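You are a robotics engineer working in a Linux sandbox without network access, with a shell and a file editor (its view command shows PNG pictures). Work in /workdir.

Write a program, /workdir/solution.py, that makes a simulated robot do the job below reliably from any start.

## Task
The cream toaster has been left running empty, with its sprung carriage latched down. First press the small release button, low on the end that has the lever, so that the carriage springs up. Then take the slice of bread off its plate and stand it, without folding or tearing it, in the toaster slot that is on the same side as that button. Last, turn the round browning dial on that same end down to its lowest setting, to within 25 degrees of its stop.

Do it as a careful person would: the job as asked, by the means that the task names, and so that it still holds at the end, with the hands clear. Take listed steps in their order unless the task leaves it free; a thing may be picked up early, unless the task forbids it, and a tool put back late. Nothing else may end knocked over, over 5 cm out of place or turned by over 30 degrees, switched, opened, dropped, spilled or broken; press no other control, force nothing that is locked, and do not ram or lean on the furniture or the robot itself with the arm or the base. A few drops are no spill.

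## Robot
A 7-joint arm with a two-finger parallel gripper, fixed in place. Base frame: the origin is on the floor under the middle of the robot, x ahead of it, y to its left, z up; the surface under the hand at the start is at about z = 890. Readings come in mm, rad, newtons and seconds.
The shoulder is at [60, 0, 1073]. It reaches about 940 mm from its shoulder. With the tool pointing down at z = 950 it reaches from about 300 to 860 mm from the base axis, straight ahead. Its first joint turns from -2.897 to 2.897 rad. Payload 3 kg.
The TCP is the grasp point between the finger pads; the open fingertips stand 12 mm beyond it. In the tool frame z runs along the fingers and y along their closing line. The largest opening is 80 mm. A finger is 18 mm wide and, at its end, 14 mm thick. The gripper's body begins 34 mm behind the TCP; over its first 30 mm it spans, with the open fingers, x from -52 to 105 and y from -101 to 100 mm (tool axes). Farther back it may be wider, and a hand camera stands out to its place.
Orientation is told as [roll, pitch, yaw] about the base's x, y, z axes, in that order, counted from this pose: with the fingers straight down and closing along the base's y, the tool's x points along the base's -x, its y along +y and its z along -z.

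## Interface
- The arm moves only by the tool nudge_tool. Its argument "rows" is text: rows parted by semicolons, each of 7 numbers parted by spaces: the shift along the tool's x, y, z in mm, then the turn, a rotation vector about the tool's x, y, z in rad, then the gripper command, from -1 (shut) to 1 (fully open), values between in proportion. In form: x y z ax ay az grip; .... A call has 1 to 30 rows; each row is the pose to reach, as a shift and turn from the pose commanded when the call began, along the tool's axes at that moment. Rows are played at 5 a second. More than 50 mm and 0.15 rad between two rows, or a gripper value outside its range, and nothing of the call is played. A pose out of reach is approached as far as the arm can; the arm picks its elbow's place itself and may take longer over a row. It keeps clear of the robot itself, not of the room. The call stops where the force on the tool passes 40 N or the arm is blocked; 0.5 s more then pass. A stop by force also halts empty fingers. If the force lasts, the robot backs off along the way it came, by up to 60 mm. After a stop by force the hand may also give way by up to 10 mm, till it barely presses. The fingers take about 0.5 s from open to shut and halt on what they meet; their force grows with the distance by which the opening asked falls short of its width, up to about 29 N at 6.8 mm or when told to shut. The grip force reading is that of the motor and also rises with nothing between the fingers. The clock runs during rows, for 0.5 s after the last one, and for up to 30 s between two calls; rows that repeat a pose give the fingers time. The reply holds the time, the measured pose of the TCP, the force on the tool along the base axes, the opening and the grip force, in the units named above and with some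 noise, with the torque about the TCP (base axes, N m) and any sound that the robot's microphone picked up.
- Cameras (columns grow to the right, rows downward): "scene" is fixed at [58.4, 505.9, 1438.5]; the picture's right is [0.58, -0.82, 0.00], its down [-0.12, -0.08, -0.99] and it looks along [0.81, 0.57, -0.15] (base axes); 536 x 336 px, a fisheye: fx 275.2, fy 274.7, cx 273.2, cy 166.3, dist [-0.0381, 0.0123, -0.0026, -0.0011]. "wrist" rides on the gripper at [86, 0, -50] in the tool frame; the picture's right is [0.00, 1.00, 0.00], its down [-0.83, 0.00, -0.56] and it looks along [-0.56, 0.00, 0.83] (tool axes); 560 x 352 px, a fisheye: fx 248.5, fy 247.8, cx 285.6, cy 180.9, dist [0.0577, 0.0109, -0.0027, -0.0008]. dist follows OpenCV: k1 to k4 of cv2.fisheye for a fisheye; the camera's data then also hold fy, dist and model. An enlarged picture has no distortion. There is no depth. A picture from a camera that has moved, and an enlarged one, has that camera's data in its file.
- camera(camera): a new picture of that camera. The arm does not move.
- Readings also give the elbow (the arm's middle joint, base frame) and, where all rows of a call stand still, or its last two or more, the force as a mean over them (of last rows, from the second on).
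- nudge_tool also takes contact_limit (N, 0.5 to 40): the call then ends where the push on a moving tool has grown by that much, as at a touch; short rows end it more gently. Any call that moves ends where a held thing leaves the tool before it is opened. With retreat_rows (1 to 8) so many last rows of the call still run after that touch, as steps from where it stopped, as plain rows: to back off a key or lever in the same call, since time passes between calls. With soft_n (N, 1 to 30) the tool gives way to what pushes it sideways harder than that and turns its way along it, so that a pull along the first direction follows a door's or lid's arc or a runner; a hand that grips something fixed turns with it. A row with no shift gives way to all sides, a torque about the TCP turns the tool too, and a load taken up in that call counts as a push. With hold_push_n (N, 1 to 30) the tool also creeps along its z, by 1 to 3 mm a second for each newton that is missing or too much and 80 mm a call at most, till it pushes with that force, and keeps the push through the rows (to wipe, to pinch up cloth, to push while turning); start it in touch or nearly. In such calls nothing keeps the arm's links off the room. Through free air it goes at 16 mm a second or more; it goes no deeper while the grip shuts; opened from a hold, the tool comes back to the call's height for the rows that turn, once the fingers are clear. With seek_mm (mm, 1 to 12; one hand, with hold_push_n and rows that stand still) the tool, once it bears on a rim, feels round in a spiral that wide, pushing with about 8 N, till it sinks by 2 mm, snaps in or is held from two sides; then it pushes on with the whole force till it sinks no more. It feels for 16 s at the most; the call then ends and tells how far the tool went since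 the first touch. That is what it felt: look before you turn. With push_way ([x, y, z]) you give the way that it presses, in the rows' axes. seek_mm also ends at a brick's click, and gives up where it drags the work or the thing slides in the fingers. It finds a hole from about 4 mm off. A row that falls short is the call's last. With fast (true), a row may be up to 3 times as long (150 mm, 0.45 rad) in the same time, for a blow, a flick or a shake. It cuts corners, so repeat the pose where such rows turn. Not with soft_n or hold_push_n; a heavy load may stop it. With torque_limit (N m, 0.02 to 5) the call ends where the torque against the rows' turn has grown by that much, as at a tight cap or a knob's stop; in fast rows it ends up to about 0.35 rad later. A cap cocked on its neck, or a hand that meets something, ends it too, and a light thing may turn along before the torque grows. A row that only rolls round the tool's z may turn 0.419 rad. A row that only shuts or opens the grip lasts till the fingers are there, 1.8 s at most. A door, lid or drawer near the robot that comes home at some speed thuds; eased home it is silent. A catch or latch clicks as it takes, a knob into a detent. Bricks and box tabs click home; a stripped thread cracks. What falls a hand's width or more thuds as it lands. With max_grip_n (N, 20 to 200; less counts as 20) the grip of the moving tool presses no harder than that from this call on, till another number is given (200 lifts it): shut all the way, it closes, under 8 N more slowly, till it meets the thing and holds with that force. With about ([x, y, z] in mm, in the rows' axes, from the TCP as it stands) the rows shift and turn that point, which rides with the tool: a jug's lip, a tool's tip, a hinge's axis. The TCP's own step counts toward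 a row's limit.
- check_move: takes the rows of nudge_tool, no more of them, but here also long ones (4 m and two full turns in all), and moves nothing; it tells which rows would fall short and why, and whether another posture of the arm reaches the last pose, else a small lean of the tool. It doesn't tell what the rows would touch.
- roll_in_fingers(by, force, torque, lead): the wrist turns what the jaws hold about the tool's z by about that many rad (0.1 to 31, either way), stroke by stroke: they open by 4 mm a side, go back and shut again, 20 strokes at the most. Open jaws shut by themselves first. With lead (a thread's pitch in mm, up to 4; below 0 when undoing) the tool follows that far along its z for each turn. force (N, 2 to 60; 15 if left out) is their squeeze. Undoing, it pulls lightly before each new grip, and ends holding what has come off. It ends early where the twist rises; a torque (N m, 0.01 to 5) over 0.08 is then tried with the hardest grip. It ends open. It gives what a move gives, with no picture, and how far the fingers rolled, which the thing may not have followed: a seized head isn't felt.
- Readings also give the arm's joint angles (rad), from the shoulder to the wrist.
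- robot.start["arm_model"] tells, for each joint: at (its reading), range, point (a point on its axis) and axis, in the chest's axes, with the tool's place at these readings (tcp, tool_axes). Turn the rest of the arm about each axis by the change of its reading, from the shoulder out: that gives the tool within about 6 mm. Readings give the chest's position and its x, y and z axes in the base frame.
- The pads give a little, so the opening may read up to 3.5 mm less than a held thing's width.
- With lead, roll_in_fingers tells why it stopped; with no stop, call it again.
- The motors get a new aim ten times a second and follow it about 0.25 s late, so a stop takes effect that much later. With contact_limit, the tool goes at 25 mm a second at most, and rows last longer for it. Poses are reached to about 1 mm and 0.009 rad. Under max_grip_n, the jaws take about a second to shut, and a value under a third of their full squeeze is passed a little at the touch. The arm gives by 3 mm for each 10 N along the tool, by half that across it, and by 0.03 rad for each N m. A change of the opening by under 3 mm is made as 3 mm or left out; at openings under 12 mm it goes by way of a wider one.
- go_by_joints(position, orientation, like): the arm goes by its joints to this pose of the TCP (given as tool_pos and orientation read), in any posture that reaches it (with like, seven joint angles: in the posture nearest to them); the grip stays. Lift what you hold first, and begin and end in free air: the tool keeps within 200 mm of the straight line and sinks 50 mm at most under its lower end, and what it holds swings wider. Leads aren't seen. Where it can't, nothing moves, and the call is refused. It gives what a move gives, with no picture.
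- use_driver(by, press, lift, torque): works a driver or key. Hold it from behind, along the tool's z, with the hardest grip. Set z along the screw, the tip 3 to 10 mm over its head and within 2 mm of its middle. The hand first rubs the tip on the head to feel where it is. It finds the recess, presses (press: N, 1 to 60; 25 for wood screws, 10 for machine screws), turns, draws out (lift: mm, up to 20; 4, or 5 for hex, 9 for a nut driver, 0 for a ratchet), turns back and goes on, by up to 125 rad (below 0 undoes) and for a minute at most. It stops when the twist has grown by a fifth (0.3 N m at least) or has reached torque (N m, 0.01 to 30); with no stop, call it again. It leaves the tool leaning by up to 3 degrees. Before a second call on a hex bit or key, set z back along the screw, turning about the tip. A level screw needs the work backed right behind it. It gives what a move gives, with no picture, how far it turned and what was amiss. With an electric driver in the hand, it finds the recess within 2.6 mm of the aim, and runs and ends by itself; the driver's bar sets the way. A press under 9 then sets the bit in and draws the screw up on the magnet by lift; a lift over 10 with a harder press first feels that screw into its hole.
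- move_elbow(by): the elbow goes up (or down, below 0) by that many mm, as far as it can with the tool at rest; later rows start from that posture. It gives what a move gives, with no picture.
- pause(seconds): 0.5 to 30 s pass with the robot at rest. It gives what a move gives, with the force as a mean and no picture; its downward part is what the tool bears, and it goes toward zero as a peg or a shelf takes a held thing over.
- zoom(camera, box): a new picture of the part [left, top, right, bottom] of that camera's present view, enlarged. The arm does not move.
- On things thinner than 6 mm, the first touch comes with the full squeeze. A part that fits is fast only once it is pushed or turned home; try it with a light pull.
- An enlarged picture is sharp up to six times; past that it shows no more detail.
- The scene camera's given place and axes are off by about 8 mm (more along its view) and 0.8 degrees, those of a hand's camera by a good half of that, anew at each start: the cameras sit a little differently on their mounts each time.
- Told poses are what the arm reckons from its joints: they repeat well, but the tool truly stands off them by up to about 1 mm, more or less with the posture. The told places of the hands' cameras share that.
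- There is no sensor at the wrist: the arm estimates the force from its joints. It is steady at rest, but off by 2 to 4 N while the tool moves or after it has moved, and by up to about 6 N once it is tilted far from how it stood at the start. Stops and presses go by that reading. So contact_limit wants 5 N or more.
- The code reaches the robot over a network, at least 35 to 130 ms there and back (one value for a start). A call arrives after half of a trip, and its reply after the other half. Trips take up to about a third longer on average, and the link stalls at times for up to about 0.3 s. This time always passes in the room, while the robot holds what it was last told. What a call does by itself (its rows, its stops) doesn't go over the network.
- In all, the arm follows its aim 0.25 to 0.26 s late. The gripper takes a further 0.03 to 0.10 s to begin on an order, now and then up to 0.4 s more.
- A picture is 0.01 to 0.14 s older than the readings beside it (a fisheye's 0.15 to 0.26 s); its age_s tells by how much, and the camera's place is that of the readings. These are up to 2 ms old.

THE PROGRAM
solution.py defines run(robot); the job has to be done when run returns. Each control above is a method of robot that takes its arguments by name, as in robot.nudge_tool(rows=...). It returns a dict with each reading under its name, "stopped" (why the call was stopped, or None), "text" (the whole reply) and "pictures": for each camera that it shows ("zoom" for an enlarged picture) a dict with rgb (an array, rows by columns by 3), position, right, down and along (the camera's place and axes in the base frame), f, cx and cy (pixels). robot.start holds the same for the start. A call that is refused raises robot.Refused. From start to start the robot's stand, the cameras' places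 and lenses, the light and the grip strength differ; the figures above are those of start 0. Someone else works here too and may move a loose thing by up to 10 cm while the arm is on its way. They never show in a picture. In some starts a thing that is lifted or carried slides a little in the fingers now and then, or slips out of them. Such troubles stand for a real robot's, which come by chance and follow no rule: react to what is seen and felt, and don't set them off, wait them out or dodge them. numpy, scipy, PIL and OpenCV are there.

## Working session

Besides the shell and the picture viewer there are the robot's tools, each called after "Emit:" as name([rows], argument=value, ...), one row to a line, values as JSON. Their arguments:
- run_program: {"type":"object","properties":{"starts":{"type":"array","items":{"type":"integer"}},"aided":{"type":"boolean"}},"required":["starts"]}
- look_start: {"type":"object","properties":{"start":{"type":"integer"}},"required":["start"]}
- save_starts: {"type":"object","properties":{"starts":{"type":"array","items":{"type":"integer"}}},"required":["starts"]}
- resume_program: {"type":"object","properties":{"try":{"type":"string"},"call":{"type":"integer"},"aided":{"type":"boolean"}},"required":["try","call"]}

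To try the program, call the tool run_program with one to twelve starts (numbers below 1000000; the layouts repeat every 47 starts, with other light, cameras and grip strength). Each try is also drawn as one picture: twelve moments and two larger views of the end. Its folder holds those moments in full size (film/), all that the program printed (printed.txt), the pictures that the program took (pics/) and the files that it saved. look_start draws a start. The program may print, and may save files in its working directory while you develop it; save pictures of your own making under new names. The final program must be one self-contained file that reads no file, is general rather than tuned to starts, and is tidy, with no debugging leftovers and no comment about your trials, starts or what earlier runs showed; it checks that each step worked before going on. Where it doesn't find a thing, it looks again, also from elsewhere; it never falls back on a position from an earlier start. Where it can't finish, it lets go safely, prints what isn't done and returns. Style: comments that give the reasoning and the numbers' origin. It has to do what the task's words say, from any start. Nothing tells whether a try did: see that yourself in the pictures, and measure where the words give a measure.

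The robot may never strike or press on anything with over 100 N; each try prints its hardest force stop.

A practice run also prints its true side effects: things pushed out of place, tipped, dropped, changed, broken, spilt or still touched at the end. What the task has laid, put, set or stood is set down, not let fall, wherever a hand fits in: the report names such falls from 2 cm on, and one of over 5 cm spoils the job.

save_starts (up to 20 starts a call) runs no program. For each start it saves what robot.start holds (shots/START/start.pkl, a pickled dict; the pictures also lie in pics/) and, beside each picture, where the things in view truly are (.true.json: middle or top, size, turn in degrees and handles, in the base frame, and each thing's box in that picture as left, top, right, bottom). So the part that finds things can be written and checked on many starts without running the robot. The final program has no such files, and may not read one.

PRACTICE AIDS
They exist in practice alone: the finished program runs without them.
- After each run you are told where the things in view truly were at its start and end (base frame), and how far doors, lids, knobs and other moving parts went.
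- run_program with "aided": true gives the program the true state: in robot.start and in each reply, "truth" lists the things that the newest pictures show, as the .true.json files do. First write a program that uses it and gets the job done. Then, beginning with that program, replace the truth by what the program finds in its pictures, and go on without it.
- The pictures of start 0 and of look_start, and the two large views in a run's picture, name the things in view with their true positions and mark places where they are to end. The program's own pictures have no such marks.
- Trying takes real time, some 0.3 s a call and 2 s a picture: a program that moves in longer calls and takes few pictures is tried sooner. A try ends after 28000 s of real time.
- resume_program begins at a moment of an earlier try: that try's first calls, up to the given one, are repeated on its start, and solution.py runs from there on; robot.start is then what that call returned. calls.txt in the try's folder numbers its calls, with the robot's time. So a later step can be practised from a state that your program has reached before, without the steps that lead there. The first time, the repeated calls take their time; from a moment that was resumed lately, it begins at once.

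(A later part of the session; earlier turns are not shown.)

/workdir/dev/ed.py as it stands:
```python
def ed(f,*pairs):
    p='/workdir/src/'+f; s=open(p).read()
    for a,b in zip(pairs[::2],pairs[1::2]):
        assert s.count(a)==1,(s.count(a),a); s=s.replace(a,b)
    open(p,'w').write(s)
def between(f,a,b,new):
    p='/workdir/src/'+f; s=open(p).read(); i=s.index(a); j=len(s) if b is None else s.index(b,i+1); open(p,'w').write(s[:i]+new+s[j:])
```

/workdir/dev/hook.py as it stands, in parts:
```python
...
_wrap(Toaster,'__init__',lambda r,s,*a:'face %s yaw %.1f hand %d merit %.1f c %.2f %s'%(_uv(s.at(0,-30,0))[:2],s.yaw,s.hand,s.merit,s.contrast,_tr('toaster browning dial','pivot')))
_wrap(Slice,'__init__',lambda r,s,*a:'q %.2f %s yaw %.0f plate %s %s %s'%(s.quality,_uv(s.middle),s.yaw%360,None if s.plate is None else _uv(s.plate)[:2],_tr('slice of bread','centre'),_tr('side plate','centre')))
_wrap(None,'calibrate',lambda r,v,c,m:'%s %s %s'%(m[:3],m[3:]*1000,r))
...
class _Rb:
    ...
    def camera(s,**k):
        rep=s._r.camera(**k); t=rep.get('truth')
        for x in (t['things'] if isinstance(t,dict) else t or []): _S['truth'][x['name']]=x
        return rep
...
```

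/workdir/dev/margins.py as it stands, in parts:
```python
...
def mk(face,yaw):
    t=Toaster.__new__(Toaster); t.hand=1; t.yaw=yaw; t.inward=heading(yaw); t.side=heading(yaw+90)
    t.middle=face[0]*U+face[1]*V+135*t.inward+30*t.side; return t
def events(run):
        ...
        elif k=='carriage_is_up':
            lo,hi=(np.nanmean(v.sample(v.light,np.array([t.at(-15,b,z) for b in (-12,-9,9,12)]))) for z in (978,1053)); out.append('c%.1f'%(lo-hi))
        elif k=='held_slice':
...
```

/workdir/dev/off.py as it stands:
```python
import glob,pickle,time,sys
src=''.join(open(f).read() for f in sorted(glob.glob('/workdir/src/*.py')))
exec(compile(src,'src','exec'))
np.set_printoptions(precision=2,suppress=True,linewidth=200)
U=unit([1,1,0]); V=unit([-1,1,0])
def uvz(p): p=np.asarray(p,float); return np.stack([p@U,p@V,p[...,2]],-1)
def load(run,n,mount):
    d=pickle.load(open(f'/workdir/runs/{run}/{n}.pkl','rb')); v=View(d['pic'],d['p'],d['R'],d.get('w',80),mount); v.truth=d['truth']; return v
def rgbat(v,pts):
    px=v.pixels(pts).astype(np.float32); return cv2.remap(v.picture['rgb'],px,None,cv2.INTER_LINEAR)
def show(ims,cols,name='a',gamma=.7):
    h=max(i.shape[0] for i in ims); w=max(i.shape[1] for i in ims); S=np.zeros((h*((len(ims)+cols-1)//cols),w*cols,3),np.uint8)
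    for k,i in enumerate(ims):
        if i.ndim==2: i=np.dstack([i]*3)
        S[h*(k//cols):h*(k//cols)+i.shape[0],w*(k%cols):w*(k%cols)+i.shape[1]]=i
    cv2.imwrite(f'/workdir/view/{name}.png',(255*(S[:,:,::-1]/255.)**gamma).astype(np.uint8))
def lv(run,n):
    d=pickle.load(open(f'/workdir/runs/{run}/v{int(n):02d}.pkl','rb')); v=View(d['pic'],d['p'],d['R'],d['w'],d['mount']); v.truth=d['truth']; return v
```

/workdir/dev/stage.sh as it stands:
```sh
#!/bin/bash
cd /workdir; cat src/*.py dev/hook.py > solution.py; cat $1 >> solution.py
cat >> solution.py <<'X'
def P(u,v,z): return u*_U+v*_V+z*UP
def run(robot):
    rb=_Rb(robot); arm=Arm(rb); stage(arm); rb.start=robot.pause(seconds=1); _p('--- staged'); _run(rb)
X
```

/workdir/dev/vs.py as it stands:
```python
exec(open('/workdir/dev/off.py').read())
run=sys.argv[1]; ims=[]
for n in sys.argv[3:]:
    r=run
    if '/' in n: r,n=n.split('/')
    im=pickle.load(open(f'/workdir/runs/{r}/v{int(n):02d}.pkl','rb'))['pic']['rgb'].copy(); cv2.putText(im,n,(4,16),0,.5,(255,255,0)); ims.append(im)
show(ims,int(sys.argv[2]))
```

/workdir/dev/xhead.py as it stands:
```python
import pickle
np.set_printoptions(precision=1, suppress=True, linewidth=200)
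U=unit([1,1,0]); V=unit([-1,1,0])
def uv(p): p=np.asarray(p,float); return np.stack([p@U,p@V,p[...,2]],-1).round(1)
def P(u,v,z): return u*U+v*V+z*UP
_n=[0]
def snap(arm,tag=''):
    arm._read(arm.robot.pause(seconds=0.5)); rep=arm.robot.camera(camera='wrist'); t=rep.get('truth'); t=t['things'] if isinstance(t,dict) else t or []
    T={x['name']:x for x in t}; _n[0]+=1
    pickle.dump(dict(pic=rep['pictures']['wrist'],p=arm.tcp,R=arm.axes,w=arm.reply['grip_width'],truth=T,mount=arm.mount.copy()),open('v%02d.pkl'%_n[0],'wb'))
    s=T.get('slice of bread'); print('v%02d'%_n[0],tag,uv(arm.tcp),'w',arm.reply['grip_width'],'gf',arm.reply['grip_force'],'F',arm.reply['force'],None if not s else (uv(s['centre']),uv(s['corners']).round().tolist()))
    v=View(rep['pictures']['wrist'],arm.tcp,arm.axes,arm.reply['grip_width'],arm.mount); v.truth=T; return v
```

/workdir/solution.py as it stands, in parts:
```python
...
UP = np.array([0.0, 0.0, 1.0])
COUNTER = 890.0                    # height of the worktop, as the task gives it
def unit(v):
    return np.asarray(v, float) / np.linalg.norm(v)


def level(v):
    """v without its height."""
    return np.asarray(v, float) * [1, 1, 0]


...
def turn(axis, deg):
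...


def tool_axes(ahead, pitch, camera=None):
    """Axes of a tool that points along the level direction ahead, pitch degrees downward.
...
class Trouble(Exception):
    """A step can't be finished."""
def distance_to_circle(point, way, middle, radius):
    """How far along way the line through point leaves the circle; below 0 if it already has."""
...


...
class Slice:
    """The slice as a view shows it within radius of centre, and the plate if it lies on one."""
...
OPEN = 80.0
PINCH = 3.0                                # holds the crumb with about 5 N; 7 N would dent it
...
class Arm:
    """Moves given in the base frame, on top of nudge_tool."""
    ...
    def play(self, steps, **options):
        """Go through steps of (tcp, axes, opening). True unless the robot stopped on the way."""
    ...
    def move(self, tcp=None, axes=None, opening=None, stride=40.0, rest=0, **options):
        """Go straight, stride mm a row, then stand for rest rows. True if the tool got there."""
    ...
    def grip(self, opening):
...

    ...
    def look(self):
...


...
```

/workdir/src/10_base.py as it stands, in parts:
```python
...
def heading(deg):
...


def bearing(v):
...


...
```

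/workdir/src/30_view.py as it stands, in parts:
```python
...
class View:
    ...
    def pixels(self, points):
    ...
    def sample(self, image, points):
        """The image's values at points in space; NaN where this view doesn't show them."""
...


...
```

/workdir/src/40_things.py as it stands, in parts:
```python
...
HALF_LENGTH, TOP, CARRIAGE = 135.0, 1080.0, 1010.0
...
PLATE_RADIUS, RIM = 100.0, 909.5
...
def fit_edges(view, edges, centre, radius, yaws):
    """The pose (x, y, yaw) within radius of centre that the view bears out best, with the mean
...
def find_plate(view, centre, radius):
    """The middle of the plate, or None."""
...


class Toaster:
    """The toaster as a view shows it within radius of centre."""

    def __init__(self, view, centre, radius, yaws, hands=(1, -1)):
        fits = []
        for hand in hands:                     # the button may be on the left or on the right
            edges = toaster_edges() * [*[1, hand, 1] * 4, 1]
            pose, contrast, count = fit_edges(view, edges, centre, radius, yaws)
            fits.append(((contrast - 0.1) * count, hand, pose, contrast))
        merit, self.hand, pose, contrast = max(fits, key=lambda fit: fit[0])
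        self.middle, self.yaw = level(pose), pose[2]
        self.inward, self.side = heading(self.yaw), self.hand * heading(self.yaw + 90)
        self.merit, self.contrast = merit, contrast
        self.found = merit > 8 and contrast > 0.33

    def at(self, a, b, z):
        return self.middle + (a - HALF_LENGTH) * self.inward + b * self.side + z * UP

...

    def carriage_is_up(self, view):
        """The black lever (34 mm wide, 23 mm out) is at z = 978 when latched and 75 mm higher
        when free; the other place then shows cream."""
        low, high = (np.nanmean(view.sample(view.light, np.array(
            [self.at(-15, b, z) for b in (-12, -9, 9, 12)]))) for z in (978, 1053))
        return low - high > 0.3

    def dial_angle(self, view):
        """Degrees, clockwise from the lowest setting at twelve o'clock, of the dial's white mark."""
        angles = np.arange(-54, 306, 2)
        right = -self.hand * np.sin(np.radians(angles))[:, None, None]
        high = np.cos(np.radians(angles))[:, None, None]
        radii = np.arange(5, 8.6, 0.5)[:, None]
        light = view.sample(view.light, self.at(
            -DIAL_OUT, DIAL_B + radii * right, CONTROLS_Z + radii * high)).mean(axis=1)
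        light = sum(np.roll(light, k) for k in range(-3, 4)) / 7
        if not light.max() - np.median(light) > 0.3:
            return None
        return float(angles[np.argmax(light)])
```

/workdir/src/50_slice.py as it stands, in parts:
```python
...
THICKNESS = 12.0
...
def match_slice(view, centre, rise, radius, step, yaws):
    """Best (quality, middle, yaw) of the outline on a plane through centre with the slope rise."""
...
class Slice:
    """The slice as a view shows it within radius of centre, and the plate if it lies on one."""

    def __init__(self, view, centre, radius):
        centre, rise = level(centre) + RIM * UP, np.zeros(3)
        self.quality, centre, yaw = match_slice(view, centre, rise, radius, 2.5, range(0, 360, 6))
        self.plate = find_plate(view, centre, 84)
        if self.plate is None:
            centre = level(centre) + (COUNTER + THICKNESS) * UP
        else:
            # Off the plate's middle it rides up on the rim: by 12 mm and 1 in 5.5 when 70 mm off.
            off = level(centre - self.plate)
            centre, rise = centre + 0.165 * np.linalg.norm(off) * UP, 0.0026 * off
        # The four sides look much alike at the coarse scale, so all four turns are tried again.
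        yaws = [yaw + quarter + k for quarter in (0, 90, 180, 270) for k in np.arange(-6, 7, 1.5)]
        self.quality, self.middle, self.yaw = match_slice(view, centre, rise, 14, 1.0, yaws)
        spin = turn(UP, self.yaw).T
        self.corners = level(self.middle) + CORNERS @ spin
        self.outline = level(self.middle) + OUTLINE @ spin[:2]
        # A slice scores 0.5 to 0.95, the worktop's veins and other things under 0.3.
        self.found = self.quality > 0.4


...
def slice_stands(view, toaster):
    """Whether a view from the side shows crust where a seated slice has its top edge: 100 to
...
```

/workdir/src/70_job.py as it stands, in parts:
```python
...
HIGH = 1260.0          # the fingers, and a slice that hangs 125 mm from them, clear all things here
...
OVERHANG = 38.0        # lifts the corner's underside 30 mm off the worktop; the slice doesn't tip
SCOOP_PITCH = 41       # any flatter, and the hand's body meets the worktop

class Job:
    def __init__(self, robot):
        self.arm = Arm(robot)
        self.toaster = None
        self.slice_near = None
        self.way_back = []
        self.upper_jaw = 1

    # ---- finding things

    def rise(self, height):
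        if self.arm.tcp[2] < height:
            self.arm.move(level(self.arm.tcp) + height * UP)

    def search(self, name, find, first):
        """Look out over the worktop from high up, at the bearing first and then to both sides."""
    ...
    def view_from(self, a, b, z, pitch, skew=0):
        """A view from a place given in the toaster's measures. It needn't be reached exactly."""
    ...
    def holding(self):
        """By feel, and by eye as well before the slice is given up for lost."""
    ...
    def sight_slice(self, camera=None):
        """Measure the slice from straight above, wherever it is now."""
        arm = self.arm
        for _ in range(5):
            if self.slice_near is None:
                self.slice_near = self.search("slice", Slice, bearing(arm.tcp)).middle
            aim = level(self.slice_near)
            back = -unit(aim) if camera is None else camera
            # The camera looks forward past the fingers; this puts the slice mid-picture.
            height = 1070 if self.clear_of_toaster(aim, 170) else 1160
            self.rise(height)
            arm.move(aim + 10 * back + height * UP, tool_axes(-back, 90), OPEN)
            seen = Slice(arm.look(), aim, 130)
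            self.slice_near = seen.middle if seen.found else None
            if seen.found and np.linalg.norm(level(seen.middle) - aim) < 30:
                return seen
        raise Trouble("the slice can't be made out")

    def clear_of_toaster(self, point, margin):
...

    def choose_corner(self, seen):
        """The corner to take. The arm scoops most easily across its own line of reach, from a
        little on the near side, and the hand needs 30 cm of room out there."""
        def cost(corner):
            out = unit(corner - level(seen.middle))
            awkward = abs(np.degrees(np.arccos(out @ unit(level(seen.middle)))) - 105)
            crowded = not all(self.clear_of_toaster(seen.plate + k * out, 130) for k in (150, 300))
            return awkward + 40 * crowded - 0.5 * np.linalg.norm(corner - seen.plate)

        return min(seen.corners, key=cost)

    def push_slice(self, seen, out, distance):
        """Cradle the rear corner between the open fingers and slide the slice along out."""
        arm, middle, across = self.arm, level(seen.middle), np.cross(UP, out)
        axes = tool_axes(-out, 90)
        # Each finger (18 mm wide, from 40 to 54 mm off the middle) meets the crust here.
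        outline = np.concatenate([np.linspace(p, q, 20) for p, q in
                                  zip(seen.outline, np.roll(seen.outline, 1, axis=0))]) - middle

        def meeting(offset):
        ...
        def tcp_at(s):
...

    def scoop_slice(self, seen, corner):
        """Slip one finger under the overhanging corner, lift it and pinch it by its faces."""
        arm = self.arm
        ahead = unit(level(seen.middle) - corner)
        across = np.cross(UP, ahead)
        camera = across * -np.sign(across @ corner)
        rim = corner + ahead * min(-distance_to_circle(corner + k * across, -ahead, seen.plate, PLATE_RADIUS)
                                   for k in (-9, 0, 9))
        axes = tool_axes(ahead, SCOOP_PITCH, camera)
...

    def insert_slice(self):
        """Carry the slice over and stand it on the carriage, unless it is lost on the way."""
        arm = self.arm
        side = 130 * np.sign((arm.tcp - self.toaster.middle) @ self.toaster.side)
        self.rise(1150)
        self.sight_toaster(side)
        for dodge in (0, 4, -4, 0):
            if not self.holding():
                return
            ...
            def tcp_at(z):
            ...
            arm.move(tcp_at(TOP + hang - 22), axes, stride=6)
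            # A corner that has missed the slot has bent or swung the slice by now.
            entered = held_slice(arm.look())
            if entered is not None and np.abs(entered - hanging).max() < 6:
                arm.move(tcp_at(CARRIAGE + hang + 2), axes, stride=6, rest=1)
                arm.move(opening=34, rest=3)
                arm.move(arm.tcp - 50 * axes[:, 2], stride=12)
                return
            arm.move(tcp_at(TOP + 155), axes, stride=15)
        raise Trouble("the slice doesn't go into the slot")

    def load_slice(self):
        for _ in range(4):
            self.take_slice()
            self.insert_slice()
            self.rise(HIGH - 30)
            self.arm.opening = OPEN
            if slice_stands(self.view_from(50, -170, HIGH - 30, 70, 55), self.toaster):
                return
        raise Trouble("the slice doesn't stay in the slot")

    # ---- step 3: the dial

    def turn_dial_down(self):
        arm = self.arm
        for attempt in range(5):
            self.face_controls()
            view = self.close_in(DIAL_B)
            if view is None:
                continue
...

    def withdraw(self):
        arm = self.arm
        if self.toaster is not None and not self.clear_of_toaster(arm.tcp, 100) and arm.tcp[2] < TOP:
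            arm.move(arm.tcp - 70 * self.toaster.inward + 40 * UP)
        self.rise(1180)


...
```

View /workdir/view/a.png

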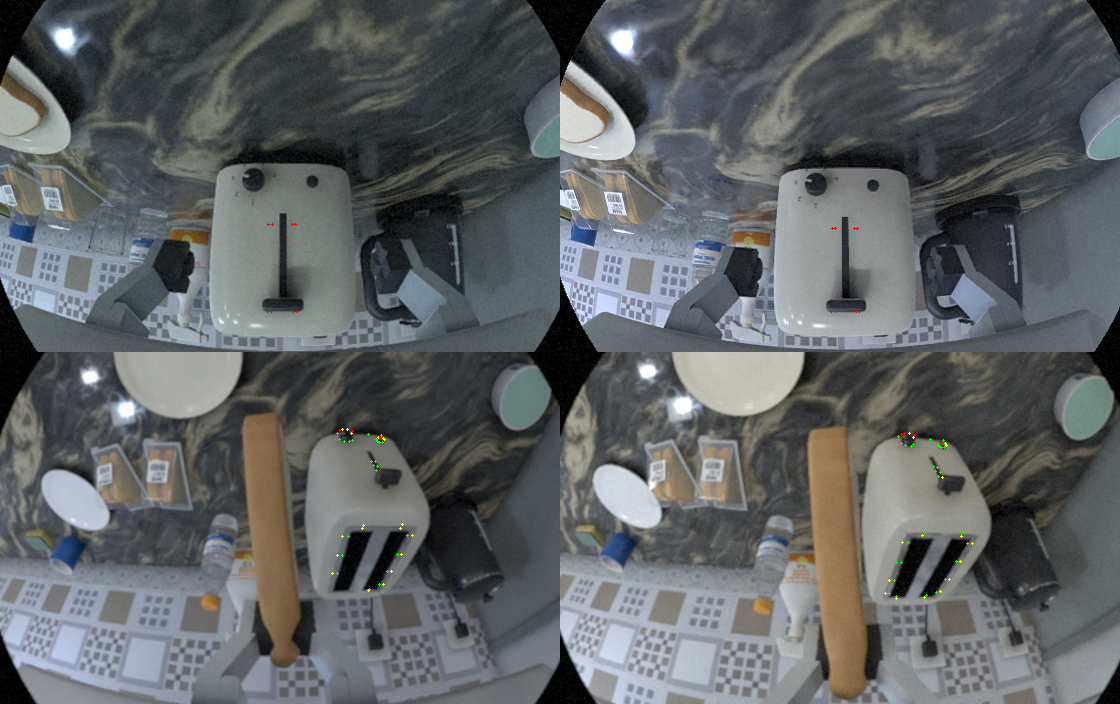

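```bash
cd /workdir && cat > /tmp/a.py <<'E'
import sys; sys.path.insert(0,'/workdir/dev')
from margins import *
from multiprocessing import Pool
def job(run):
    ev=list(events(run)); out=[]; cs=[]
    for k,n,t in ev:
        if k=='carriage_is_up':
            v=lv(run,n)
            b,z=np.meshgrid([-12,-9,9,12],np.arange(-8,9,2))
            lo,hi=(v.sample(v.light,t.at(-15,b[...,None],h+z[...,None])).mean(axis=1) for h in (978,1053))
            cs.append('%.1f(%d)'%(lo.min()-hi.min(), -8+2*np.argmin(lo if lo.min()<hi.min() else hi)))
    t=[e[2] for e in ev if e[0]=='carriage_is_up'][-1]
    # false fits: blank the toaster's neighbourhood by searching elsewhere
    for n in (1,[e[1] for e in ev if e[0]=='Slice'][0]):
        v=lv(run,n)
        px=v.pixels(np.array([t.at(a,b,z) for a in (-25,270) for b in (-90,90) for z in (890,1085)]))
        m=np.zeros(v.light.shape,np.uint8); cv2.fillConvexPoly(m,cv2.convexHull(np.int32(px)),1); v.light[m>0]=np.nan
        f=Toaster(v,650*heading(bearing(v.tcp)),420,range(0,360,12)); out.append('%.1f/%.2f'%(f.merit,f.contrast))
    return run,cs,out
runs=[d.split('/')[-1] for d in sorted(glob.glob('/workdir/runs/01[89]*'))]
with Pool(8) as p:
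    for r in p.map(job,runs): print(*r)
E
nproc; time python /tmp/a.py
```

```text
2
018_start10 ['-1.7(-8)', '1.5(-8)'] ['2.6/0.16', '3.0/0.18']
018_start11 ['nan(6)', 'nan(6)'] ['2.4/0.18', '2.9/0.23']
018_start12 ['-1.6(-8)', '1.6(-8)'] ['3.6/0.17', '3.8/0.18']
018_start13 ['-1.8(-8)', '1.6(-8)'] ['2.6/0.15', '4.2/0.18']
018_start14 ['-1.7(-8)', '1.5(-8)'] ['2.0/0.15', '2.5/0.16']
018_start15 ['-1.7(-8)', '1.6(-8)'] ['2.6/0.15', '3.5/0.17']
018_start16 ['nan(6)', '1.7(-8)'] ['2.9/0.16', '3.0/0.16']
018_start17 ['nan(6)', 'nan(6)'] ['4.1/0.18', '3.8/0.26']
018_start18 ['-1.9(-8)', '1.6(-8)'] ['4.6/0.21', '3.0/0.28']
018_start9 ['-1.6(-8)', '1.5(-8)'] ['3.0/0.17', '3.8/0.18']
019_start1000 ['-1.9(-8)', '1.7(-8)'] ['2.4/0.20', '4.9/0.23']
019_start19 ['-1.7(-8)', '1.5(-8)'] ['1.5/0.15', '2.3/0.15']
019_start20 ['nan(8)', 'nan(8)'] ['2.1/0.19', '3.1/0.23']
019_start2001 ['nan(6)', 'nan(6)'] ['0.9/0.12', '2.1/0.14']
019_start21 ['-1.7(-8)', '1.7(-8)'] ['4.9/0.21', '3.9/0.18']
019_start22 ['-1.9(-8)', '1.6(-8)'] ['2.9/0.16', '2.6/0.16']
019_start24 ['-1.8(-8)', '1.4(-8)'] ['2.8/0.28', '2.3/0.23']
019_start25 ['-1.7(-8)', '1.6(-8)'] ['3.3/0.24', '3.8/0.34']
019_start30002 ['-1.6(-8)', '1.5(-8)'] ['1.5/0.18', '2.5/0.16']
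019_start400003 ['-1.6(-8)', '1.6(-8)'] ['2.5/0.15', '2.5/0.15']
real	1m42.325s
user	2m44.419s
sys	0m37.029s
```

```bash
cd /workdir && python - <<'E'
import sys; sys.path.insert(0,'dev')
from ed import *
ed('40_things.py','''        self.merit, self.contrast = merit, contrast
        self.found = merit > 8 and contrast > 0.33
''','''        self.merit, self.contrast = merit, contrast
        # The toaster scores 10 to 25, chance fits on other things under 5.
        self.found = merit > 7
''')
between('40_things.py','    def carriage_is_up','    def dial_angle','''    def carriage_is_up(self, view):
        """The black lever (34 mm wide) hides the cream on both sides of its slit, at z = 970
        when latched and 75 mm higher when free."""
        b, z = np.meshgrid([-12, -9, 9, 12], [-3, 0, 3])
        low, high = (np.nanmean(view.sample(view.light, self.at(-15, b[..., None], h + z[..., None])))
                     for h in (970, 1045))
        return low - high > 0.3

''')
E
sed -i 's/lo,hi=(np.nanmean(v.sample(v.light,np.array(\[t.at(-15,b,z) for b in (-12,-9,9,12)\]))) for z in (978,1053))/lo,hi=(np.nanmean(v.sample(v.light,np.array([t.at(-15,b,z+k) for b in (-12,-9,9,12) for k in (-3,0,3)]))) for z in (970,1045))/' dev/margins.py
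python dev/margins.py 018 019 | grep -o ' c[-0-9.na]*' | tr -d '\n'; echo
cat > /tmp/x.py <<'E'
def run(robot):
    arm=Arm(robot)
    v=snap(arm); s=Slice(v,P(584,8,900),100); print(s.quality,uv(s.middle),s.yaw,s.plate,uv(s.corners))
    c=min(s.corners,key=lambda c:c@U); out=unit(c-level(s.middle)); m=level(s.middle)
    ax=tool_axes(-out,90)
    arm.move(m+960*UP,ax,36)
    arm.move(m+(COUNTER+12+12+3)*UP,ax,stride=15,rest=2); print(arm.reply['force'])
    for h in (10,8,6.5):
        arm.move(m+(COUNTER+12+h)*UP,ax,stride=3,rest=2); print(h,uv(arm.tcp),arm.reply['force'])
    z=(COUNTER+12+6.5)*UP
    for k in range(1,4):
        arm.move(m-30*k*U+z,turn(UP,12*k)@ax,stride=5); snap(arm)
    arm.move(arm.tcp+30*UP,stride=8)
    arm.move(P(470,20,1100),tool_axes(U,90),OPEN); snap(arm)
    arm.move(P(400,20,1100),tool_axes(V,90),OPEN); snap(arm)
    arm.move(P(340,0,1000),tool_axes(V,60),OPEN); snap(arm)
E
cat src/[1-6]*.py dev/xhead.py /tmp/x.py > solution.py
```

```text
 c-1.5 c1.1 c-1.6 c1.3 c-1.5 c1.2 c-1.6 c1.2 c-1.6 c1.1 c-1.6 c1.2 c-1.5 c1.3 c-1.5 c1.1 c-1.7 c1.2 c-1.5 c1.1 c-1.7 c1.2 c-1.5 c1.1 c-1.5 c1.2 c-1.6 c1.2 c-1.6 c1.2 c-1.8 c1.2 c-1.5 c1.1 c-1.6 c1.2 c-1.4 c1.2 c-1.5 c1.2
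```

Emit:
resume_program(try="020_start21", call=75, aided=true)

```text
start 21: the program ran to its end; ended at 130 s after 26 calls; force stops 0; side effects: none; picture: runs/026_start21/film.png
truly, at the start (base frame, mm): toaster cancel button middle [378.0, 562.0, 928.0], slid to -0.0 (shut 0.0, open 2.0); slice of bread middle [509.0, 240.0, 903.0]; left toaster slot top [476.0, 658.0, 935.0], turned 45.0 degrees; toaster browning dial middle [418.0, 517.0, 928.0], turned to 100.0 degrees (shut 0.0, open 250.0); dish paste tub middle [99.0, 665.0, 908.0], turned -45.0 degrees; kettle switch middle [326.0, 782.0, 928.0], turned to 0.0 degrees (shut 0.0, open 14.0); toaster lever middle [474.0, 616.0, 941.0], slid to 75.2 (shut 0.0, open 76.0); toaster middle [496.0, 638.0, 985.0], turned -45.0 degrees; kettle lid middle [357.0, 888.0, 1105.0], turned to -0.0 degrees (shut 0.0, open 82.0)
truly, at the end (base frame, mm): toaster cancel button middle [378.0, 562.0, 928.0], slid to -0.0 (shut 0.0, open 2.0); slice of bread middle [344.0, 356.0, 896.0]; left toaster slot top [476.0, 658.0, 1010.0], turned 45.0 degrees; toaster browning dial middle [418.0, 517.0, 928.0], turned to 100.0 degrees (shut 0.0, open 250.0); side plate middle [509.0, 241.0, 900.0], turned -45.0 degrees; toaster lever middle [474.0, 616.0, 1016.0], slid to -0.0 (shut 0.0, open 76.0)
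truly, parts that move: toaster cancel button slides from 0 (shut) to 2 (open) mm: -0 at the start, -0 to -0 on the way, -0 at the end; toaster browning dial turns from 0 (shut) to 250 (open) degrees: 100 at the start, 100 to 100 on the way, 100 at the end; kettle switch turns from 0 (shut) to 14 (open) degrees: 0 at the start, 0 to 0 on the way, 0 at the end; toaster lever slides from 0 (shut) to 76 (open) mm: 75.2 at the start, -0 to 75.2 on the way, -0 at the end; kettle lid turns from 0 (shut) to 82 (open) degrees: -0 at the start, -0 to -0 on the way, -0 at the end; top drawer slides from 0 (shut) to 380 (open) mm: 0 at the start, 0 to 0 on the way, 0 at the end
v01  [ 519.9  -39.5 1150.7] w 79.8 gf 0.2 F [-0.7, 0.4, 0.5] (array([584.1,   8.5, 897. ]), [[649.0, 27.0, 893.0], [561.0, 74.0, 898.0], [516.0, -1.0, 901.0], [600.0, -57.0, 897.0]])
0.83782566 [585.4   8.  902. ] 13.5 None [[563.5  73.6   0. ]
 [650.1  26.4   0. ]
 [598.3 -58.    0. ]
 [517.   -2.3   0. ]]
[-0.7, 0.4, 0.5]
10 [585.8   8.1 912.9] [-0.9, 0.2, 2.0]
8 [585.8   7.9 910.6] [-0.4, -0.5, 4.1]
6.5 [585.4   8.1 909.3] [-1.1, 0.0, 5.0]
v02  [555.9   8.1 907.8] w 35.7 gf 0.1 F [1.5, 1.1, 4.1] (array([555.8,   8.5, 896. ]), [[616.0, 40.0, 900.0], [520.0, 68.0, 898.0], [491.0, -13.0, 901.0], [586.0, -53.0, 900.0]])
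v03  [525.6   7.7 908.2] w 35.7 gf 0.1 F [0.6, 0.5, 2.5] (array([525.4,   7.8, 896. ]), [[578.0, 52.0, 900.0], [479.0, 59.0, 898.0], [467.0, -27.0, 901.0], [562.0, -50.0, 897.0]])
v04  [494.9   8.  908.5] w 35.7 gf 0.1 F [0.3, 1.8, 2.9] (array([495. ,   8.5, 896. ]), [[542.0, -42.0, 897.0], [537.0, 62.0, 900.0], [441.0, 51.0, 899.0], [445.0, -39.0, 901.0]])
v05  [ 469.5   19.7 1100.3] w 80.0 gf 0.0 F [-0.9, -0.3, -0.1] (array([495. ,   8.5, 896. ]), [[547.0, -36.0, 897.0], [537.0, 62.0, 900.0], [441.0, 51.0, 899.0], [444.0, -38.0, 901.0]])
v06  [ 400.4   20.  1099.8] w 80.0 gf 0.2 F [0.0, 0.7, -1.6] (array([495. ,   8.5, 896. ]), [[547.0, -36.0, 897.0], [537.0, 62.0, 900.0], [441.0, 51.0, 899.0], [444.0, -38.0, 901.0]])
v07  [ 339.7   -0.3 1000.5] w 80.0 gf 0.2 F [0.0, -0.9, -1.2] (array([495. ,   8.5, 896. ]), [[547.0, -36.0, 897.0], [537.0, 62.0, 900.0], [441.0, 51.0, 899.0], [444.0, -38.0, 901.0]])
```

```bash
cd /workdir
python dev/vs.py 026_start21 2 1 5 6 7
```

```text
(no output)
```

View /workdir/view/a.png

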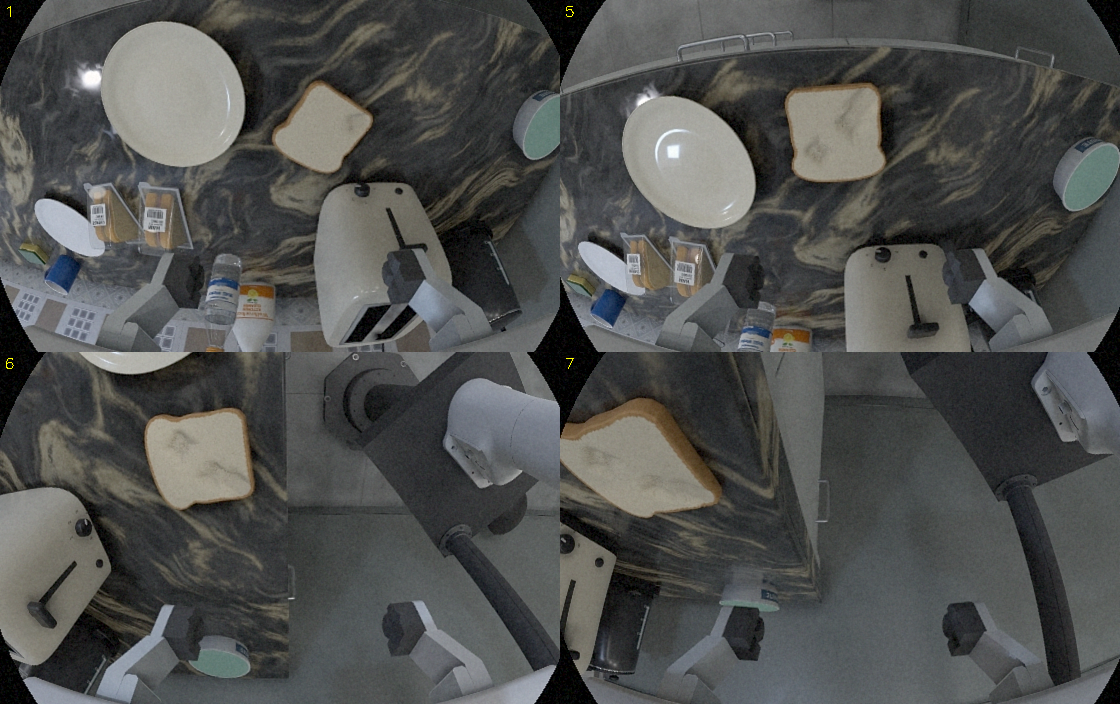

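```bash
cd /workdir && cat > /tmp/a.py <<'E'
import sys; sys.path.insert(0,'/workdir/dev')
from margins import *
def lip_edges(z):
    return np.array([[0,b,z,-1,0,0,*UP,*UP,12] for b in range(-200,201,16)],float)
for d in sorted(glob.glob('/workdir/runs/01[89]*'))+['/workdir/runs/026_start21']:
    run=d.split('/')[-1]
    if run.startswith('026'):
        t=mk((667,70),45); ns=[5,6,7]
    else:
        ev=list(events(run)); t=[e[2] for e in ev if e[0]=='carriage_is_up'][-1]; ns=[[e[1] for e in ev if e[0]=='Slice'][0]]
    u0=round((t.at(0,-30,0)@U-17)/50)*50+17
    for n in ns:
        v=lv(run,n); o=[]
        pose,c,k=fit_edges(v,lip_edges(860),level(v.camera()[0])+60*t.inward,144,t.yaw+np.arange(-30,31,10))
        print(run,n,'cam',uvz(v.camera()[0]).round(),'edge',u0-267,'got %.1f yaw %.1f c %.2f n %d'%(level(pose)@U-(u0-267),pose[2],c,k))
E
python /tmp/a.py
```

```text
018_start10 9 cam [ 262.   86. 1284.] edge 350 got -6.9 yaw 45.0 c 0.51 n 23
018_start11 10 cam [ 278.   59. 1288.] edge 350 got -5.6 yaw 44.8 c 0.44 n 17
018_start12 9 cam [ 275.   75. 1282.] edge 400 got -10.0 yaw 45.0 c 0.52 n 26
018_start13 10 cam [ 279.   96. 1277.] edge 300 got 14.8 yaw 79.5 c 0.32 n 8
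018_start14 9 cam [ 276.   28. 1278.] edge 350 got -5.3 yaw 45.0 c 0.39 n 16
018_start15 9 cam [ 276.   47. 1277.] edge 400 got -7.7 yaw 44.8 c 0.51 n 26
018_start16 9 cam [ 262.   81. 1286.] edge 350 got -5.6 yaw 45.1 c 0.55 n 21
018_start17 9 cam [ 269.   54. 1288.] edge 350 got -5.6 yaw 44.7 c 0.52 n 20
018_start18 9 cam [ 269.   76. 1283.] edge 400 got -10.4 yaw 45.1 c 0.56 n 26
018_start9 9 cam [ 274.   50. 1282.] edge 400 got -8.4 yaw 44.9 c 0.54 n 26
019_start1000 9 cam [ 267.   90. 1274.] edge 300 got -2.4 yaw 43.9 c 0.35 n 15
019_start19 9 cam [ 269.   94. 1277.] edge 300 got -1.5 yaw 43.8 c 0.31 n 14
019_start20 9 cam [ 281.   27. 1285.] edge 350 got -5.3 yaw 44.9 c 0.42 n 12
019_start2001 11 cam [ 279.   48. 1286.] edge 400 got -7.5 yaw 45.1 c 0.43 n 26
019_start21 9 cam [ 278.   48. 1281.] edge 400 got -9.0 yaw 45.1 c 0.58 n 26
019_start22 10 cam [ 274.   81. 1280.] edge 350 got -4.7 yaw 45.0 c 0.44 n 19
019_start24 9 cam [ 272.   78. 1282.] edge 400 got -9.4 yaw 44.9 c 0.46 n 26
019_start25 9 cam [ 264.   87. 1284.] edge 300 got -2.0 yaw 43.6 c 0.34 n 14
019_start30002 9 cam [ 268.   88. 1282.] edge 350 got -5.3 yaw 45.1 c 0.39 n 21
019_start400003 9 cam [ 280.   48. 1275.] edge 400 got -7.9 yaw 45.1 c 0.42 n 26
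026_start21 5 cam [ 383.   18. 1151.] edge 400 got 3.8 yaw 45.5 c 0.66 n 26
026_start21 6 cam [ 400.  -67. 1151.] edge 400 got 182.6 yaw 48.3 c 0.38 n 14
026_start21 7 cam [ 340. -101. 1002.] edge 400 got -12.3 yaw 45.0 c 0.50 n 23
```

```bash
cd /workdir && cp -r src dev/src_v1 && python - <<'E'
import sys; sys.path.insert(0,'dev')
from ed import *
ed('40_things.py','''class Toaster:
''','''def find_front_edge(view, yaw):
    """A point on the worktop's front edge and the way outward, or None. Seen from in front, the
    dark stone and its shadow end 60 mm under the top, where the pale cupboard begins."""
    edges = np.array([[0, b, COUNTER - 60, -1, 0, 0, *UP, *UP, 12] for b in range(-200, 201, 16)])
    centre = level(view.camera()[0]) + 100 * heading(yaw)
    pose, contrast, count = fit_edges(view, edges, centre, 108, yaw + np.arange(-30, 31, 10))
    return (level(pose), -heading(pose[2])) if contrast > 0.3 and count >= 12 else None


class Toaster:
''')
ed('50_slice.py','''        self.quality, centre, yaw = match_slice(view, centre, rise, radius, 2.5, range(0, 360, 6))
        self.plate = find_plate(view, centre, 84)
        if self.plate is None:
            centre = level(centre) + (COUNTER + THICKNESS) * UP
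        else:
''','''        _, centre, yaw = match_slice(view, centre, rise, radius, 2.5, range(0, 360, 6))
        self.plate = find_plate(view, centre, 180)
        self.on_plate = (self.plate is not None
                         and np.linalg.norm(level(centre) - self.plate) < PLATE_RADIUS - 5)
        if not self.on_plate:
            centre = level(centre) + (COUNTER + THICKNESS) * UP
        else:
''','''"""The slice as a view shows it within radius of centre, and the plate if it lies on one."""''','''"""The slice as a view shows it within radius of centre, and the plate if one is near it."""''')
ed('70_job.py','''class Job:
    def __init__(self, robot):
        self.arm = Arm(robot)
        self.toaster = None
        self.slice_near = None
        self.way_back = []
        self.upper_jaw = 1
''','''class Scoop:
    """Poses of a hand that reaches along ahead under a corner which stands out over an edge.
    foot lies under that edge, 30 mm below the corner."""

    def __init__(self, foot, ahead):
        self.foot, self.ahead = foot, ahead
        across = np.cross(UP, ahead)
        self.camera = across * -np.sign(across @ foot)     # the side that spares the last joint
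        self.axes = self.pitched(SCOOP_PITCH)
        self.upper_jaw = np.sign(self.axes[2, 1])
        # The lower finger rises as the jaws close, so the corner is bent up only gently.
        self.closing = [self.step(*step) for step in (
            (-4, 15), (-4, 20), (-4, 25, 70), (-3, 30, 58), (-1, 35, 46), (2, 39, 34), (4, 43, 24),
            (6, 46, 16))]

    def pitched(self, pitch):
        return tool_axes(self.ahead, pitch, self.camera)

    def step(self, past, height, opening=OPEN):
        """The lower finger's inner tip that far past the edge and that high above foot."""
        tip = self.foot + past * self.ahead + height * UP
        jaw = self.upper_jaw * self.axes[:, 1]
        return tip + jaw * opening / 2 - 12 * self.axes[:, 2], self.axes, opening


class Job:
    def __init__(self, robot):
        self.arm = Arm(robot)
        # Where things were last seen.
        self.toaster = self.slice_near = self.plate = self.front_edge = None
        self.upper_jaw = 1
''','''            self.slice_near = seen.middle if seen.found else None
''','''            self.slice_near = seen.middle if seen.found else None
            if seen.plate is not None:
                self.plate = seen.plate
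''')
between('70_job.py','    def choose_corner','    def push_slice','''    def awkwardness(self, middle, out):
        """The arm scoops most easily across its own line of reach, from a little on the near
        side, and the hand needs 30 cm of room out there."""
        crowded = not all(self.clear_of_toaster(middle + k * out, 130) for k in (150, 300))
        return abs(np.degrees(np.arccos(out @ unit(middle))) - 105) + 40 * crowded

''')
between('70_job.py','    def scoop_slice','    def insert_slice','''    def scoop_slice(self, scoop, plate=None):
        """Slip one finger under the overhanging corner, lift it and pinch it by its faces."""
        arm = self.arm
        arm.move(scoop.step(-60, 130)[0], scoop.pitched(90), OPEN)
        if not arm.move(*scoop.step(-60, 90)):
            return
        if plate is not None:
            now = find_plate(arm.look(), plate, 24)
            if now is None or np.linalg.norm(now - plate) > 7:
                return
        if not (arm.move(*scoop.step(-57, 30), stride=20)
                and arm.move(*scoop.step(-50, 15), stride=4, contact_limit=8)
                and arm.move(*scoop.step(-4, 15), stride=5, contact_limit=8)):
            arm.move(arm.tcp - 50 * scoop.ahead + 10 * UP, stride=15)
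            return
        arm.play(scoop.closing[1:])
        for opening in (12, 9, 6, PINCH):      # closing in one go would overshoot
            arm.grip(opening)
        self.upper_jaw = scoop.upper_jaw
        # Up and forward, so that the slice swings in under the hand without being dragged.
        for forward, up, pitch in ((30, 45, 65), (20, 70, 90)):
            arm.move(arm.tcp + forward * scoop.ahead + up * UP, scoop.pitched(pitch), stride=15)

    def take_from_plate(self, seen):
        """Push the slice up the plate's slope until a corner stands out over the rim, or take
        it if one does. Gives the way of that corner."""
        middle = level(seen.middle)
        corner = min(seen.corners, key=lambda corner: self.awkwardness(middle, unit(corner - middle))
                     - 0.5 * np.linalg.norm(corner - seen.plate))
        out = unit(corner - middle)
        # The least overhang across the finger's width counts.
        overhang = min(-distance_to_circle(corner + k * np.cross(UP, out), out, seen.plate, PLATE_RADIUS)
                       for k in (-9, 0, 9))
        if overhang < OVERHANG - 8:
            self.push_slice(seen, out, OVERHANG - overhang)
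        else:
            foot = corner - min(overhang, OVERHANG + 4) * out + COUNTER * UP
            self.scoop_slice(Scoop(foot, -out), seen.plate)
        return out

    def sight_front_edge(self):
        """The camera has to be out in front of the worktop, as near to the robot as it gets."""
        inward, side = self.toaster.inward, self.toaster.side
        self.rise(1150)
        for b in (0, 120, -120):
            self.arm.move(330 * inward + b * side + 1150 * UP, tool_axes(inward, 90), OPEN)
            edge = find_front_edge(self.arm.look(), self.toaster.yaw)
            if edge is not None:
                return edge
        raise Trouble("the slice is off its plate, and the worktop's edge can't be made out")

    def drag_slice(self, seen):
        """Two fingertips, sunk 4 mm into the crumb (3 N), take the slice along in place and turn.
        It goes round the plate to the front edge, square to it, and stays supported by 18 mm."""
        arm, (edge, outward), middle = self.arm, self.front_edge, level(seen.middle)
        along, aside, spot = np.cross(UP, outward), middle, np.zeros(3)
        if self.plate is not None:
            offset = (middle - self.plate) @ along
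            aside = middle + np.sign(offset) * max(PLATE_RADIUS + 80 - abs(offset), 0) * along
            spot = 20 * unit(middle - self.plate)          # the other end may lie on the rim
        goal = aside + ((edge - aside) @ outward - 18) * outward
        spin = turn(UP, (bearing(outward) - seen.yaw + 45) % 90 - 45)
        axes, height = tool_axes(-outward, 90), (COUNTER + THICKNESS - 4 + 12) * UP
        # From the TCP the hand reaches 101 mm to both sides and 52 mm inward.
        if not all(self.clear_of_toaster(place + spot + k * along, 55)
                   for place in (middle, aside) for k in (-50, 0, 50)):
            raise Trouble("the slice lies too near the toaster to be reached")
        arm.move(middle + spot + 1070 * UP, axes, 36)
        arm.move(middle + spot + height + 35 * UP, axes, stride=25)
        if (arm.move(middle + spot + height, axes, stride=4, contact_limit=10)
                and arm.move(aside + spot + height, axes, stride=5, contact_limit=10)
                and arm.move(goal + spin @ spot + height, spin @ axes, stride=5, contact_limit=10)):
            self.slice_near = goal
        arm.move(arm.tcp + 40 * UP, stride=10)

    def take_from_worktop(self, seen):
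        """A slice that has fallen beside the plate is taken over the worktop's front edge."""
        if self.front_edge is None:
            self.front_edge = self.sight_front_edge()
            return
        (edge, outward), middle = self.front_edge, level(seen.middle)
        # Of the two front corners, the one further from the robot leaves the arm more room.
        corner = max(sorted(seen.corners, key=lambda corner: corner @ outward)[2:], key=np.linalg.norm)
        out = unit(corner - middle)
        if (edge - middle) @ outward > 26 or abs(out @ outward - 0.7) > 0.15:
            self.drag_slice(seen)
        else:
            # Coming in aslant, the finger's flank meets the edge 9 mm before its middle does.
            overhang = (corner - edge) @ outward / (out @ outward) - 9
            self.scoop_slice(Scoop(corner - overhang * out + (COUNTER - 32) * UP, -out))

    def take_slice(self):
        """The slice is wider than the jaws open, so it has to be taken by its faces, at a corner
        that stands out over an edge."""
        camera = None
        for _ in range(10):
            seen = self.sight_slice(camera)
            if seen.on_plate:
                camera = self.take_from_plate(seen)
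            else:
                self.take_from_worktop(seen)
            if self.holding():
                return
        raise Trouble("the slice can't be picked up")

    def lay_back(self):
        """Lay the held slice on its plate: the scoop, run backwards."""
        arm = self.arm
        self.rise(HIGH)
        arm.move(self.plate + HIGH * UP, tool_axes(unit(self.plate), 90))
        plate = find_plate(arm.look(), self.plate, 132)
        self.slice_near = self.plate = self.plate if plate is None else plate
        out = min(map(heading, range(0, 360, 15)), key=lambda out: self.awkwardness(self.plate, out))
        scoop = Scoop(self.plate + PLATE_RADIUS * out + COUNTER * UP, -out)
        # The lowest corner, 120 mm from the TCP, lands on the plate's middle and stays there.
        for back, up, pitch in ((-25, 220, 90), (-25, 145, 90), (5, 125, 90), (40, 112, 75), (75, 88, 58)):
            arm.move(self.plate + back * out + (COUNTER + up) * UP, scoop.pitched(pitch), stride=15)
        arm.move(*scoop.closing[-1][:2], stride=10)
        arm.play(scoop.closing[::-1] + [scoop.step(-k, 15) for k in (15, 30, 45)] + [scoop.step(-57, 40)])

''')
between('70_job.py','    def load_slice','    # ---- step 3','''    def slice_is_in(self):
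        """Look at the slot from one side, and from the other as well before doubting it."""
        self.rise(HIGH - 30)
        self.arm.opening = OPEN
        return any(slice_stands(self.view_from(50, -170 * s, HIGH - 30, 70, 55 * s), self.toaster)
                   for s in (1, -1))

    def load_slice(self):
        for _ in range(4):
            self.take_slice()
            self.insert_slice()
            if self.holding():
                self.lay_back()                # a new grip may suit the slot better
            elif self.slice_is_in():
                return
        raise Trouble("the slice doesn't go into the slot")

''')
ed('70_job.py','''            arm.move(tcp_at(TOP + 155), axes, stride=15)
        raise Trouble("the slice doesn't go into the slot")
''','''            arm.move(tcp_at(TOP + 155), axes, stride=15)
''','''    def withdraw(self):
        arm = self.arm
''','''    def withdraw(self):
        """Put down what is still held and take the hand clear of everything."""
        arm = self.arm
        if self.holding():
            self.lay_back()
''')
E
sed -i "s/for _n in ('push_slice','scoop_slice','insert_slice'): .*/for _n in ('push_slice','scoop_slice','insert_slice','drag_slice','lay_back'): _wrap(Job,_n,lambda r,s,*a:'done %s %s w %s gf %s'%(r,[np.round(x,2) for x in a[1:] if x is not None],s.arm.reply['grip_width'],s.arm.reply['grip_force']))\n_wrap(None,'find_front_edge',lambda r,*a:None if r is None else (_uv(r[0]),_uv(r[1]*100)))/" dev/hook.py
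sed -i "s/None if s.plate is None else _uv(s.plate)\[:2\]/None if not s.on_plate else _uv(s.plate)[:2]/" dev/hook.py
cat > /tmp/s.py <<'E'
def stage(arm): pass
E
dev/stage.sh /tmp/s.py; python -m py_compile solution.py
```

```text
(no output)
```

Emit:
resume_program(try="020_start21", call=75, aided=true)

```text
start 21: the program ran to its end; ended at 244 s after 103 calls; force stops 0; side effects: none; picture: runs/027_start21/film.png
truly, at the start (base frame, mm): toaster cancel button middle [378.0, 562.0, 928.0], slid to -0.0 (shut 0.0, open 2.0); slice of bread middle [509.0, 240.0, 903.0]; left toaster slot top [476.0, 658.0, 935.0], turned 45.0 degrees; toaster browning dial middle [418.0, 517.0, 928.0], turned to 100.0 degrees (shut 0.0, open 250.0); dish paste tub middle [99.0, 665.0, 908.0], turned -45.0 degrees; kettle switch middle [326.0, 782.0, 928.0], turned to 0.0 degrees (shut 0.0, open 14.0); toaster lever middle [474.0, 616.0, 941.0], slid to 75.2 (shut 0.0, open 76.0); toaster middle [496.0, 638.0, 985.0], turned -45.0 degrees; kettle lid middle [357.0, 888.0, 1105.0], turned to -0.0 degrees (shut 0.0, open 82.0)
truly, at the end (base frame, mm): toaster cancel button middle [379.0, 561.0, 928.0], slid to -0.0 (shut 0.0, open 2.0); slice of bread middle [453.0, 643.0, 1060.0]; left toaster slot top [476.0, 657.0, 1010.0], turned 46.0 degrees; toaster browning dial middle [419.0, 516.0, 928.0], turned to 0.0 degrees (shut 0.0, open 250.0); toaster lever middle [475.0, 615.0, 1016.0], slid to -0.0 (shut 0.0, open 76.0); toaster middle [496.0, 637.0, 985.0], turned -44.0 degrees; side plate middle [509.0, 241.0, 900.0], turned -45.0 degrees; dish paste tub middle [99.0, 665.0, 908.0], turned -45.0 degrees; kettle switch middle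 [326.0, 782.0, 928.0], turned to 0.0 degrees (shut 0.0, open 14.0); lid middle [756.0, 516.0, 1100.0], turned -45.0 degrees
truly, parts that move: toaster cancel button slides from 0 (shut) to 2 (open) mm: -0 at the start, -0 to -0 on the way, -0 at the end; toaster browning dial turns from 0 (shut) to 250 (open) degrees: 100 at the start, -0 to 100 on the way, 0 at the end; kettle switch turns from 0 (shut) to 14 (open) degrees: 0 at the start, 0 to 0 on the way, 0 at the end; toaster lever slides from 0 (shut) to 76 (open) mm: 75.2 at the start, -0 to 75.2 on the way, -0 at the end; kettle lid turns from 0 (shut) to 82 (open) degrees: -0 at the start, -0 to -0 on the way, -0 at the end; spray bottle trigger turns from 0 (shut) to 20 (open) degrees: -0 at the start, -0 to -0 on the way, -0 at the end; top drawer slides from 0 (shut) to 380 (open) mm: 0 at the start, 0 to 0 on the way, 0 at the end; worktop light switch turns from -9 (shut) to 9 (open) degrees: 9 at the start, 9 to 9 on the way, 9 at the end
```

```bash
cd /workdir
grep -v -e ' Toaster' runs/027_start21/log.txt | cut -c1-170 | sed -n 9,36p
```

```text
128     carriage_is_up True
132 v07 [375.0, 65.1, 1260.3] w 79.8 gf 0.0 q [1.4, -0.9, -0.2, 2.4, -0.2, 1.3, 0.3]
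132     Slice q 0.79 [585.9, 8.2, 902.0] yaw 14 plate None [584.1, 8.5, 897.0] [530.3, -189.5, 900.0]
135 v08 [575.8, 9.4, 1159.1] w 79.8 gf 0.1 q [1.4, -0.1, -0.5, 1.9, -0.0, 1.3, 0.1]
135     Slice q 0.82 [584.9, 7.1, 902.0] yaw 14 plate None [584.1, 8.5, 897.0] [530.3, -189.5, 900.0]
138 v09 [330.1, -10.6, 1149.9] w 79.8 gf 0.0 q [1.3, -0.9, -0.3, 2.6, -0.2, 1.4, 0.4]
138     find_front_edge ([398.0, -2.5, 0.0], [-100.0, -0.0, -0.0])
142 v10 [574.7, 5.8, 1160.9] w 79.8 gf 0.2 q [1.4, -0.1, -0.5, 1.9, -0.0, 1.3, 0.1]
142     Slice q 0.84 [584.2, 6.4, 902.0] yaw 14 plate None [584.1, 8.5, 897.0] [530.3, -189.5, 900.0]
158     drag_slice done None [] w 35.7 gf 0.2
162 v11 [406.6, 5.9, 1069.5] w 80.0 gf 0.0 q [1.2, -0.6, -0.3, 2.6, -0.2, 1.1, 0.3]
162     Slice q 0.81 [416.0, 6.4, 902.0] yaw 45 plate None [415.8, 8.5, 894.0] [530.3, -189.5, 900.0]
182     scoop_slice done None [] w 3.6 gf 3.1
187 v12 [573.3, -27.8, 1259.7] w 3.6 gf 2.8 q [1.1, -0.2, -0.2, 1.9, -0.1, 1.2, 0.1]
191 v13 [782.4, 123.1, 1234.9] w 3.6 gf 3.6 q [1.2, 0.3, -0.2, 1.5, -0.2, 0.7, 0.3]
191     held_slice [79.5  0.1] [[-42.0, 1.0, 97.0], [75.0, 6.0, 32.0], [75.0, -3.0, 32.0], [-42.0, -11.0, 96.0], [16.0, -1.0, 66.0]]
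195 v14 [781.6, 124.7, 1176.0] w 3.6 gf 3.3 q [1.2, 0.3, -0.2, 1.6, -0.2, 0.6, 0.4]
195     held_slice [79.5  0.7] [[-41.0, 1.0, 97.0], [75.0, 6.0, 31.0], [76.0, -3.0, 31.0], [-41.0, -11.0, 97.0], [17.0, -0.0, 66.0]]
201     insert_slice done None [] w 34.4 gf 0.0
205 v15 [715.6, -70.3, 1230.0] w 79.6 gf 0.1 q [0.8, 0.3, -0.1, 1.4, 0.3, 1.3, -1.1]
205     slice_stands True [775.7, 135.1, 1060.0]
209 v16 [536.8, 100.6, 1030.5] w 79.6 gf 0.0 q [0.8, -0.2, 0.3, 2.6, -0.3, 0.3, 0.6]
211 v17 [612.3, 70.4, 958.3] w 79.6 gf 0.1 q [0.5, 0.2, 0.4, 2.3, -1.7, 0.1, 1.7]
211     dial_angle 100.0 100.0
225   ! ['heard: click'] None [648.1, 71.1, 932.0] w 22.7 gf 33.5
233   ! ['heard: click'] None [649.9, 69.8, 930.3] w 22.9 gf 41.2
238 v18 [538.5, 101.1, 1030.5] w 79.8 gf 0.1 q [0.4, -0.2, 0.7, 2.6, -0.0, 0.2, 0.4]
241 v19 [613.1, 67.6, 957.9] w 79.8 gf 0.0 q [-0.1, 0.3, 1.0, 2.3, -1.7, 0.3, 1.6]
```

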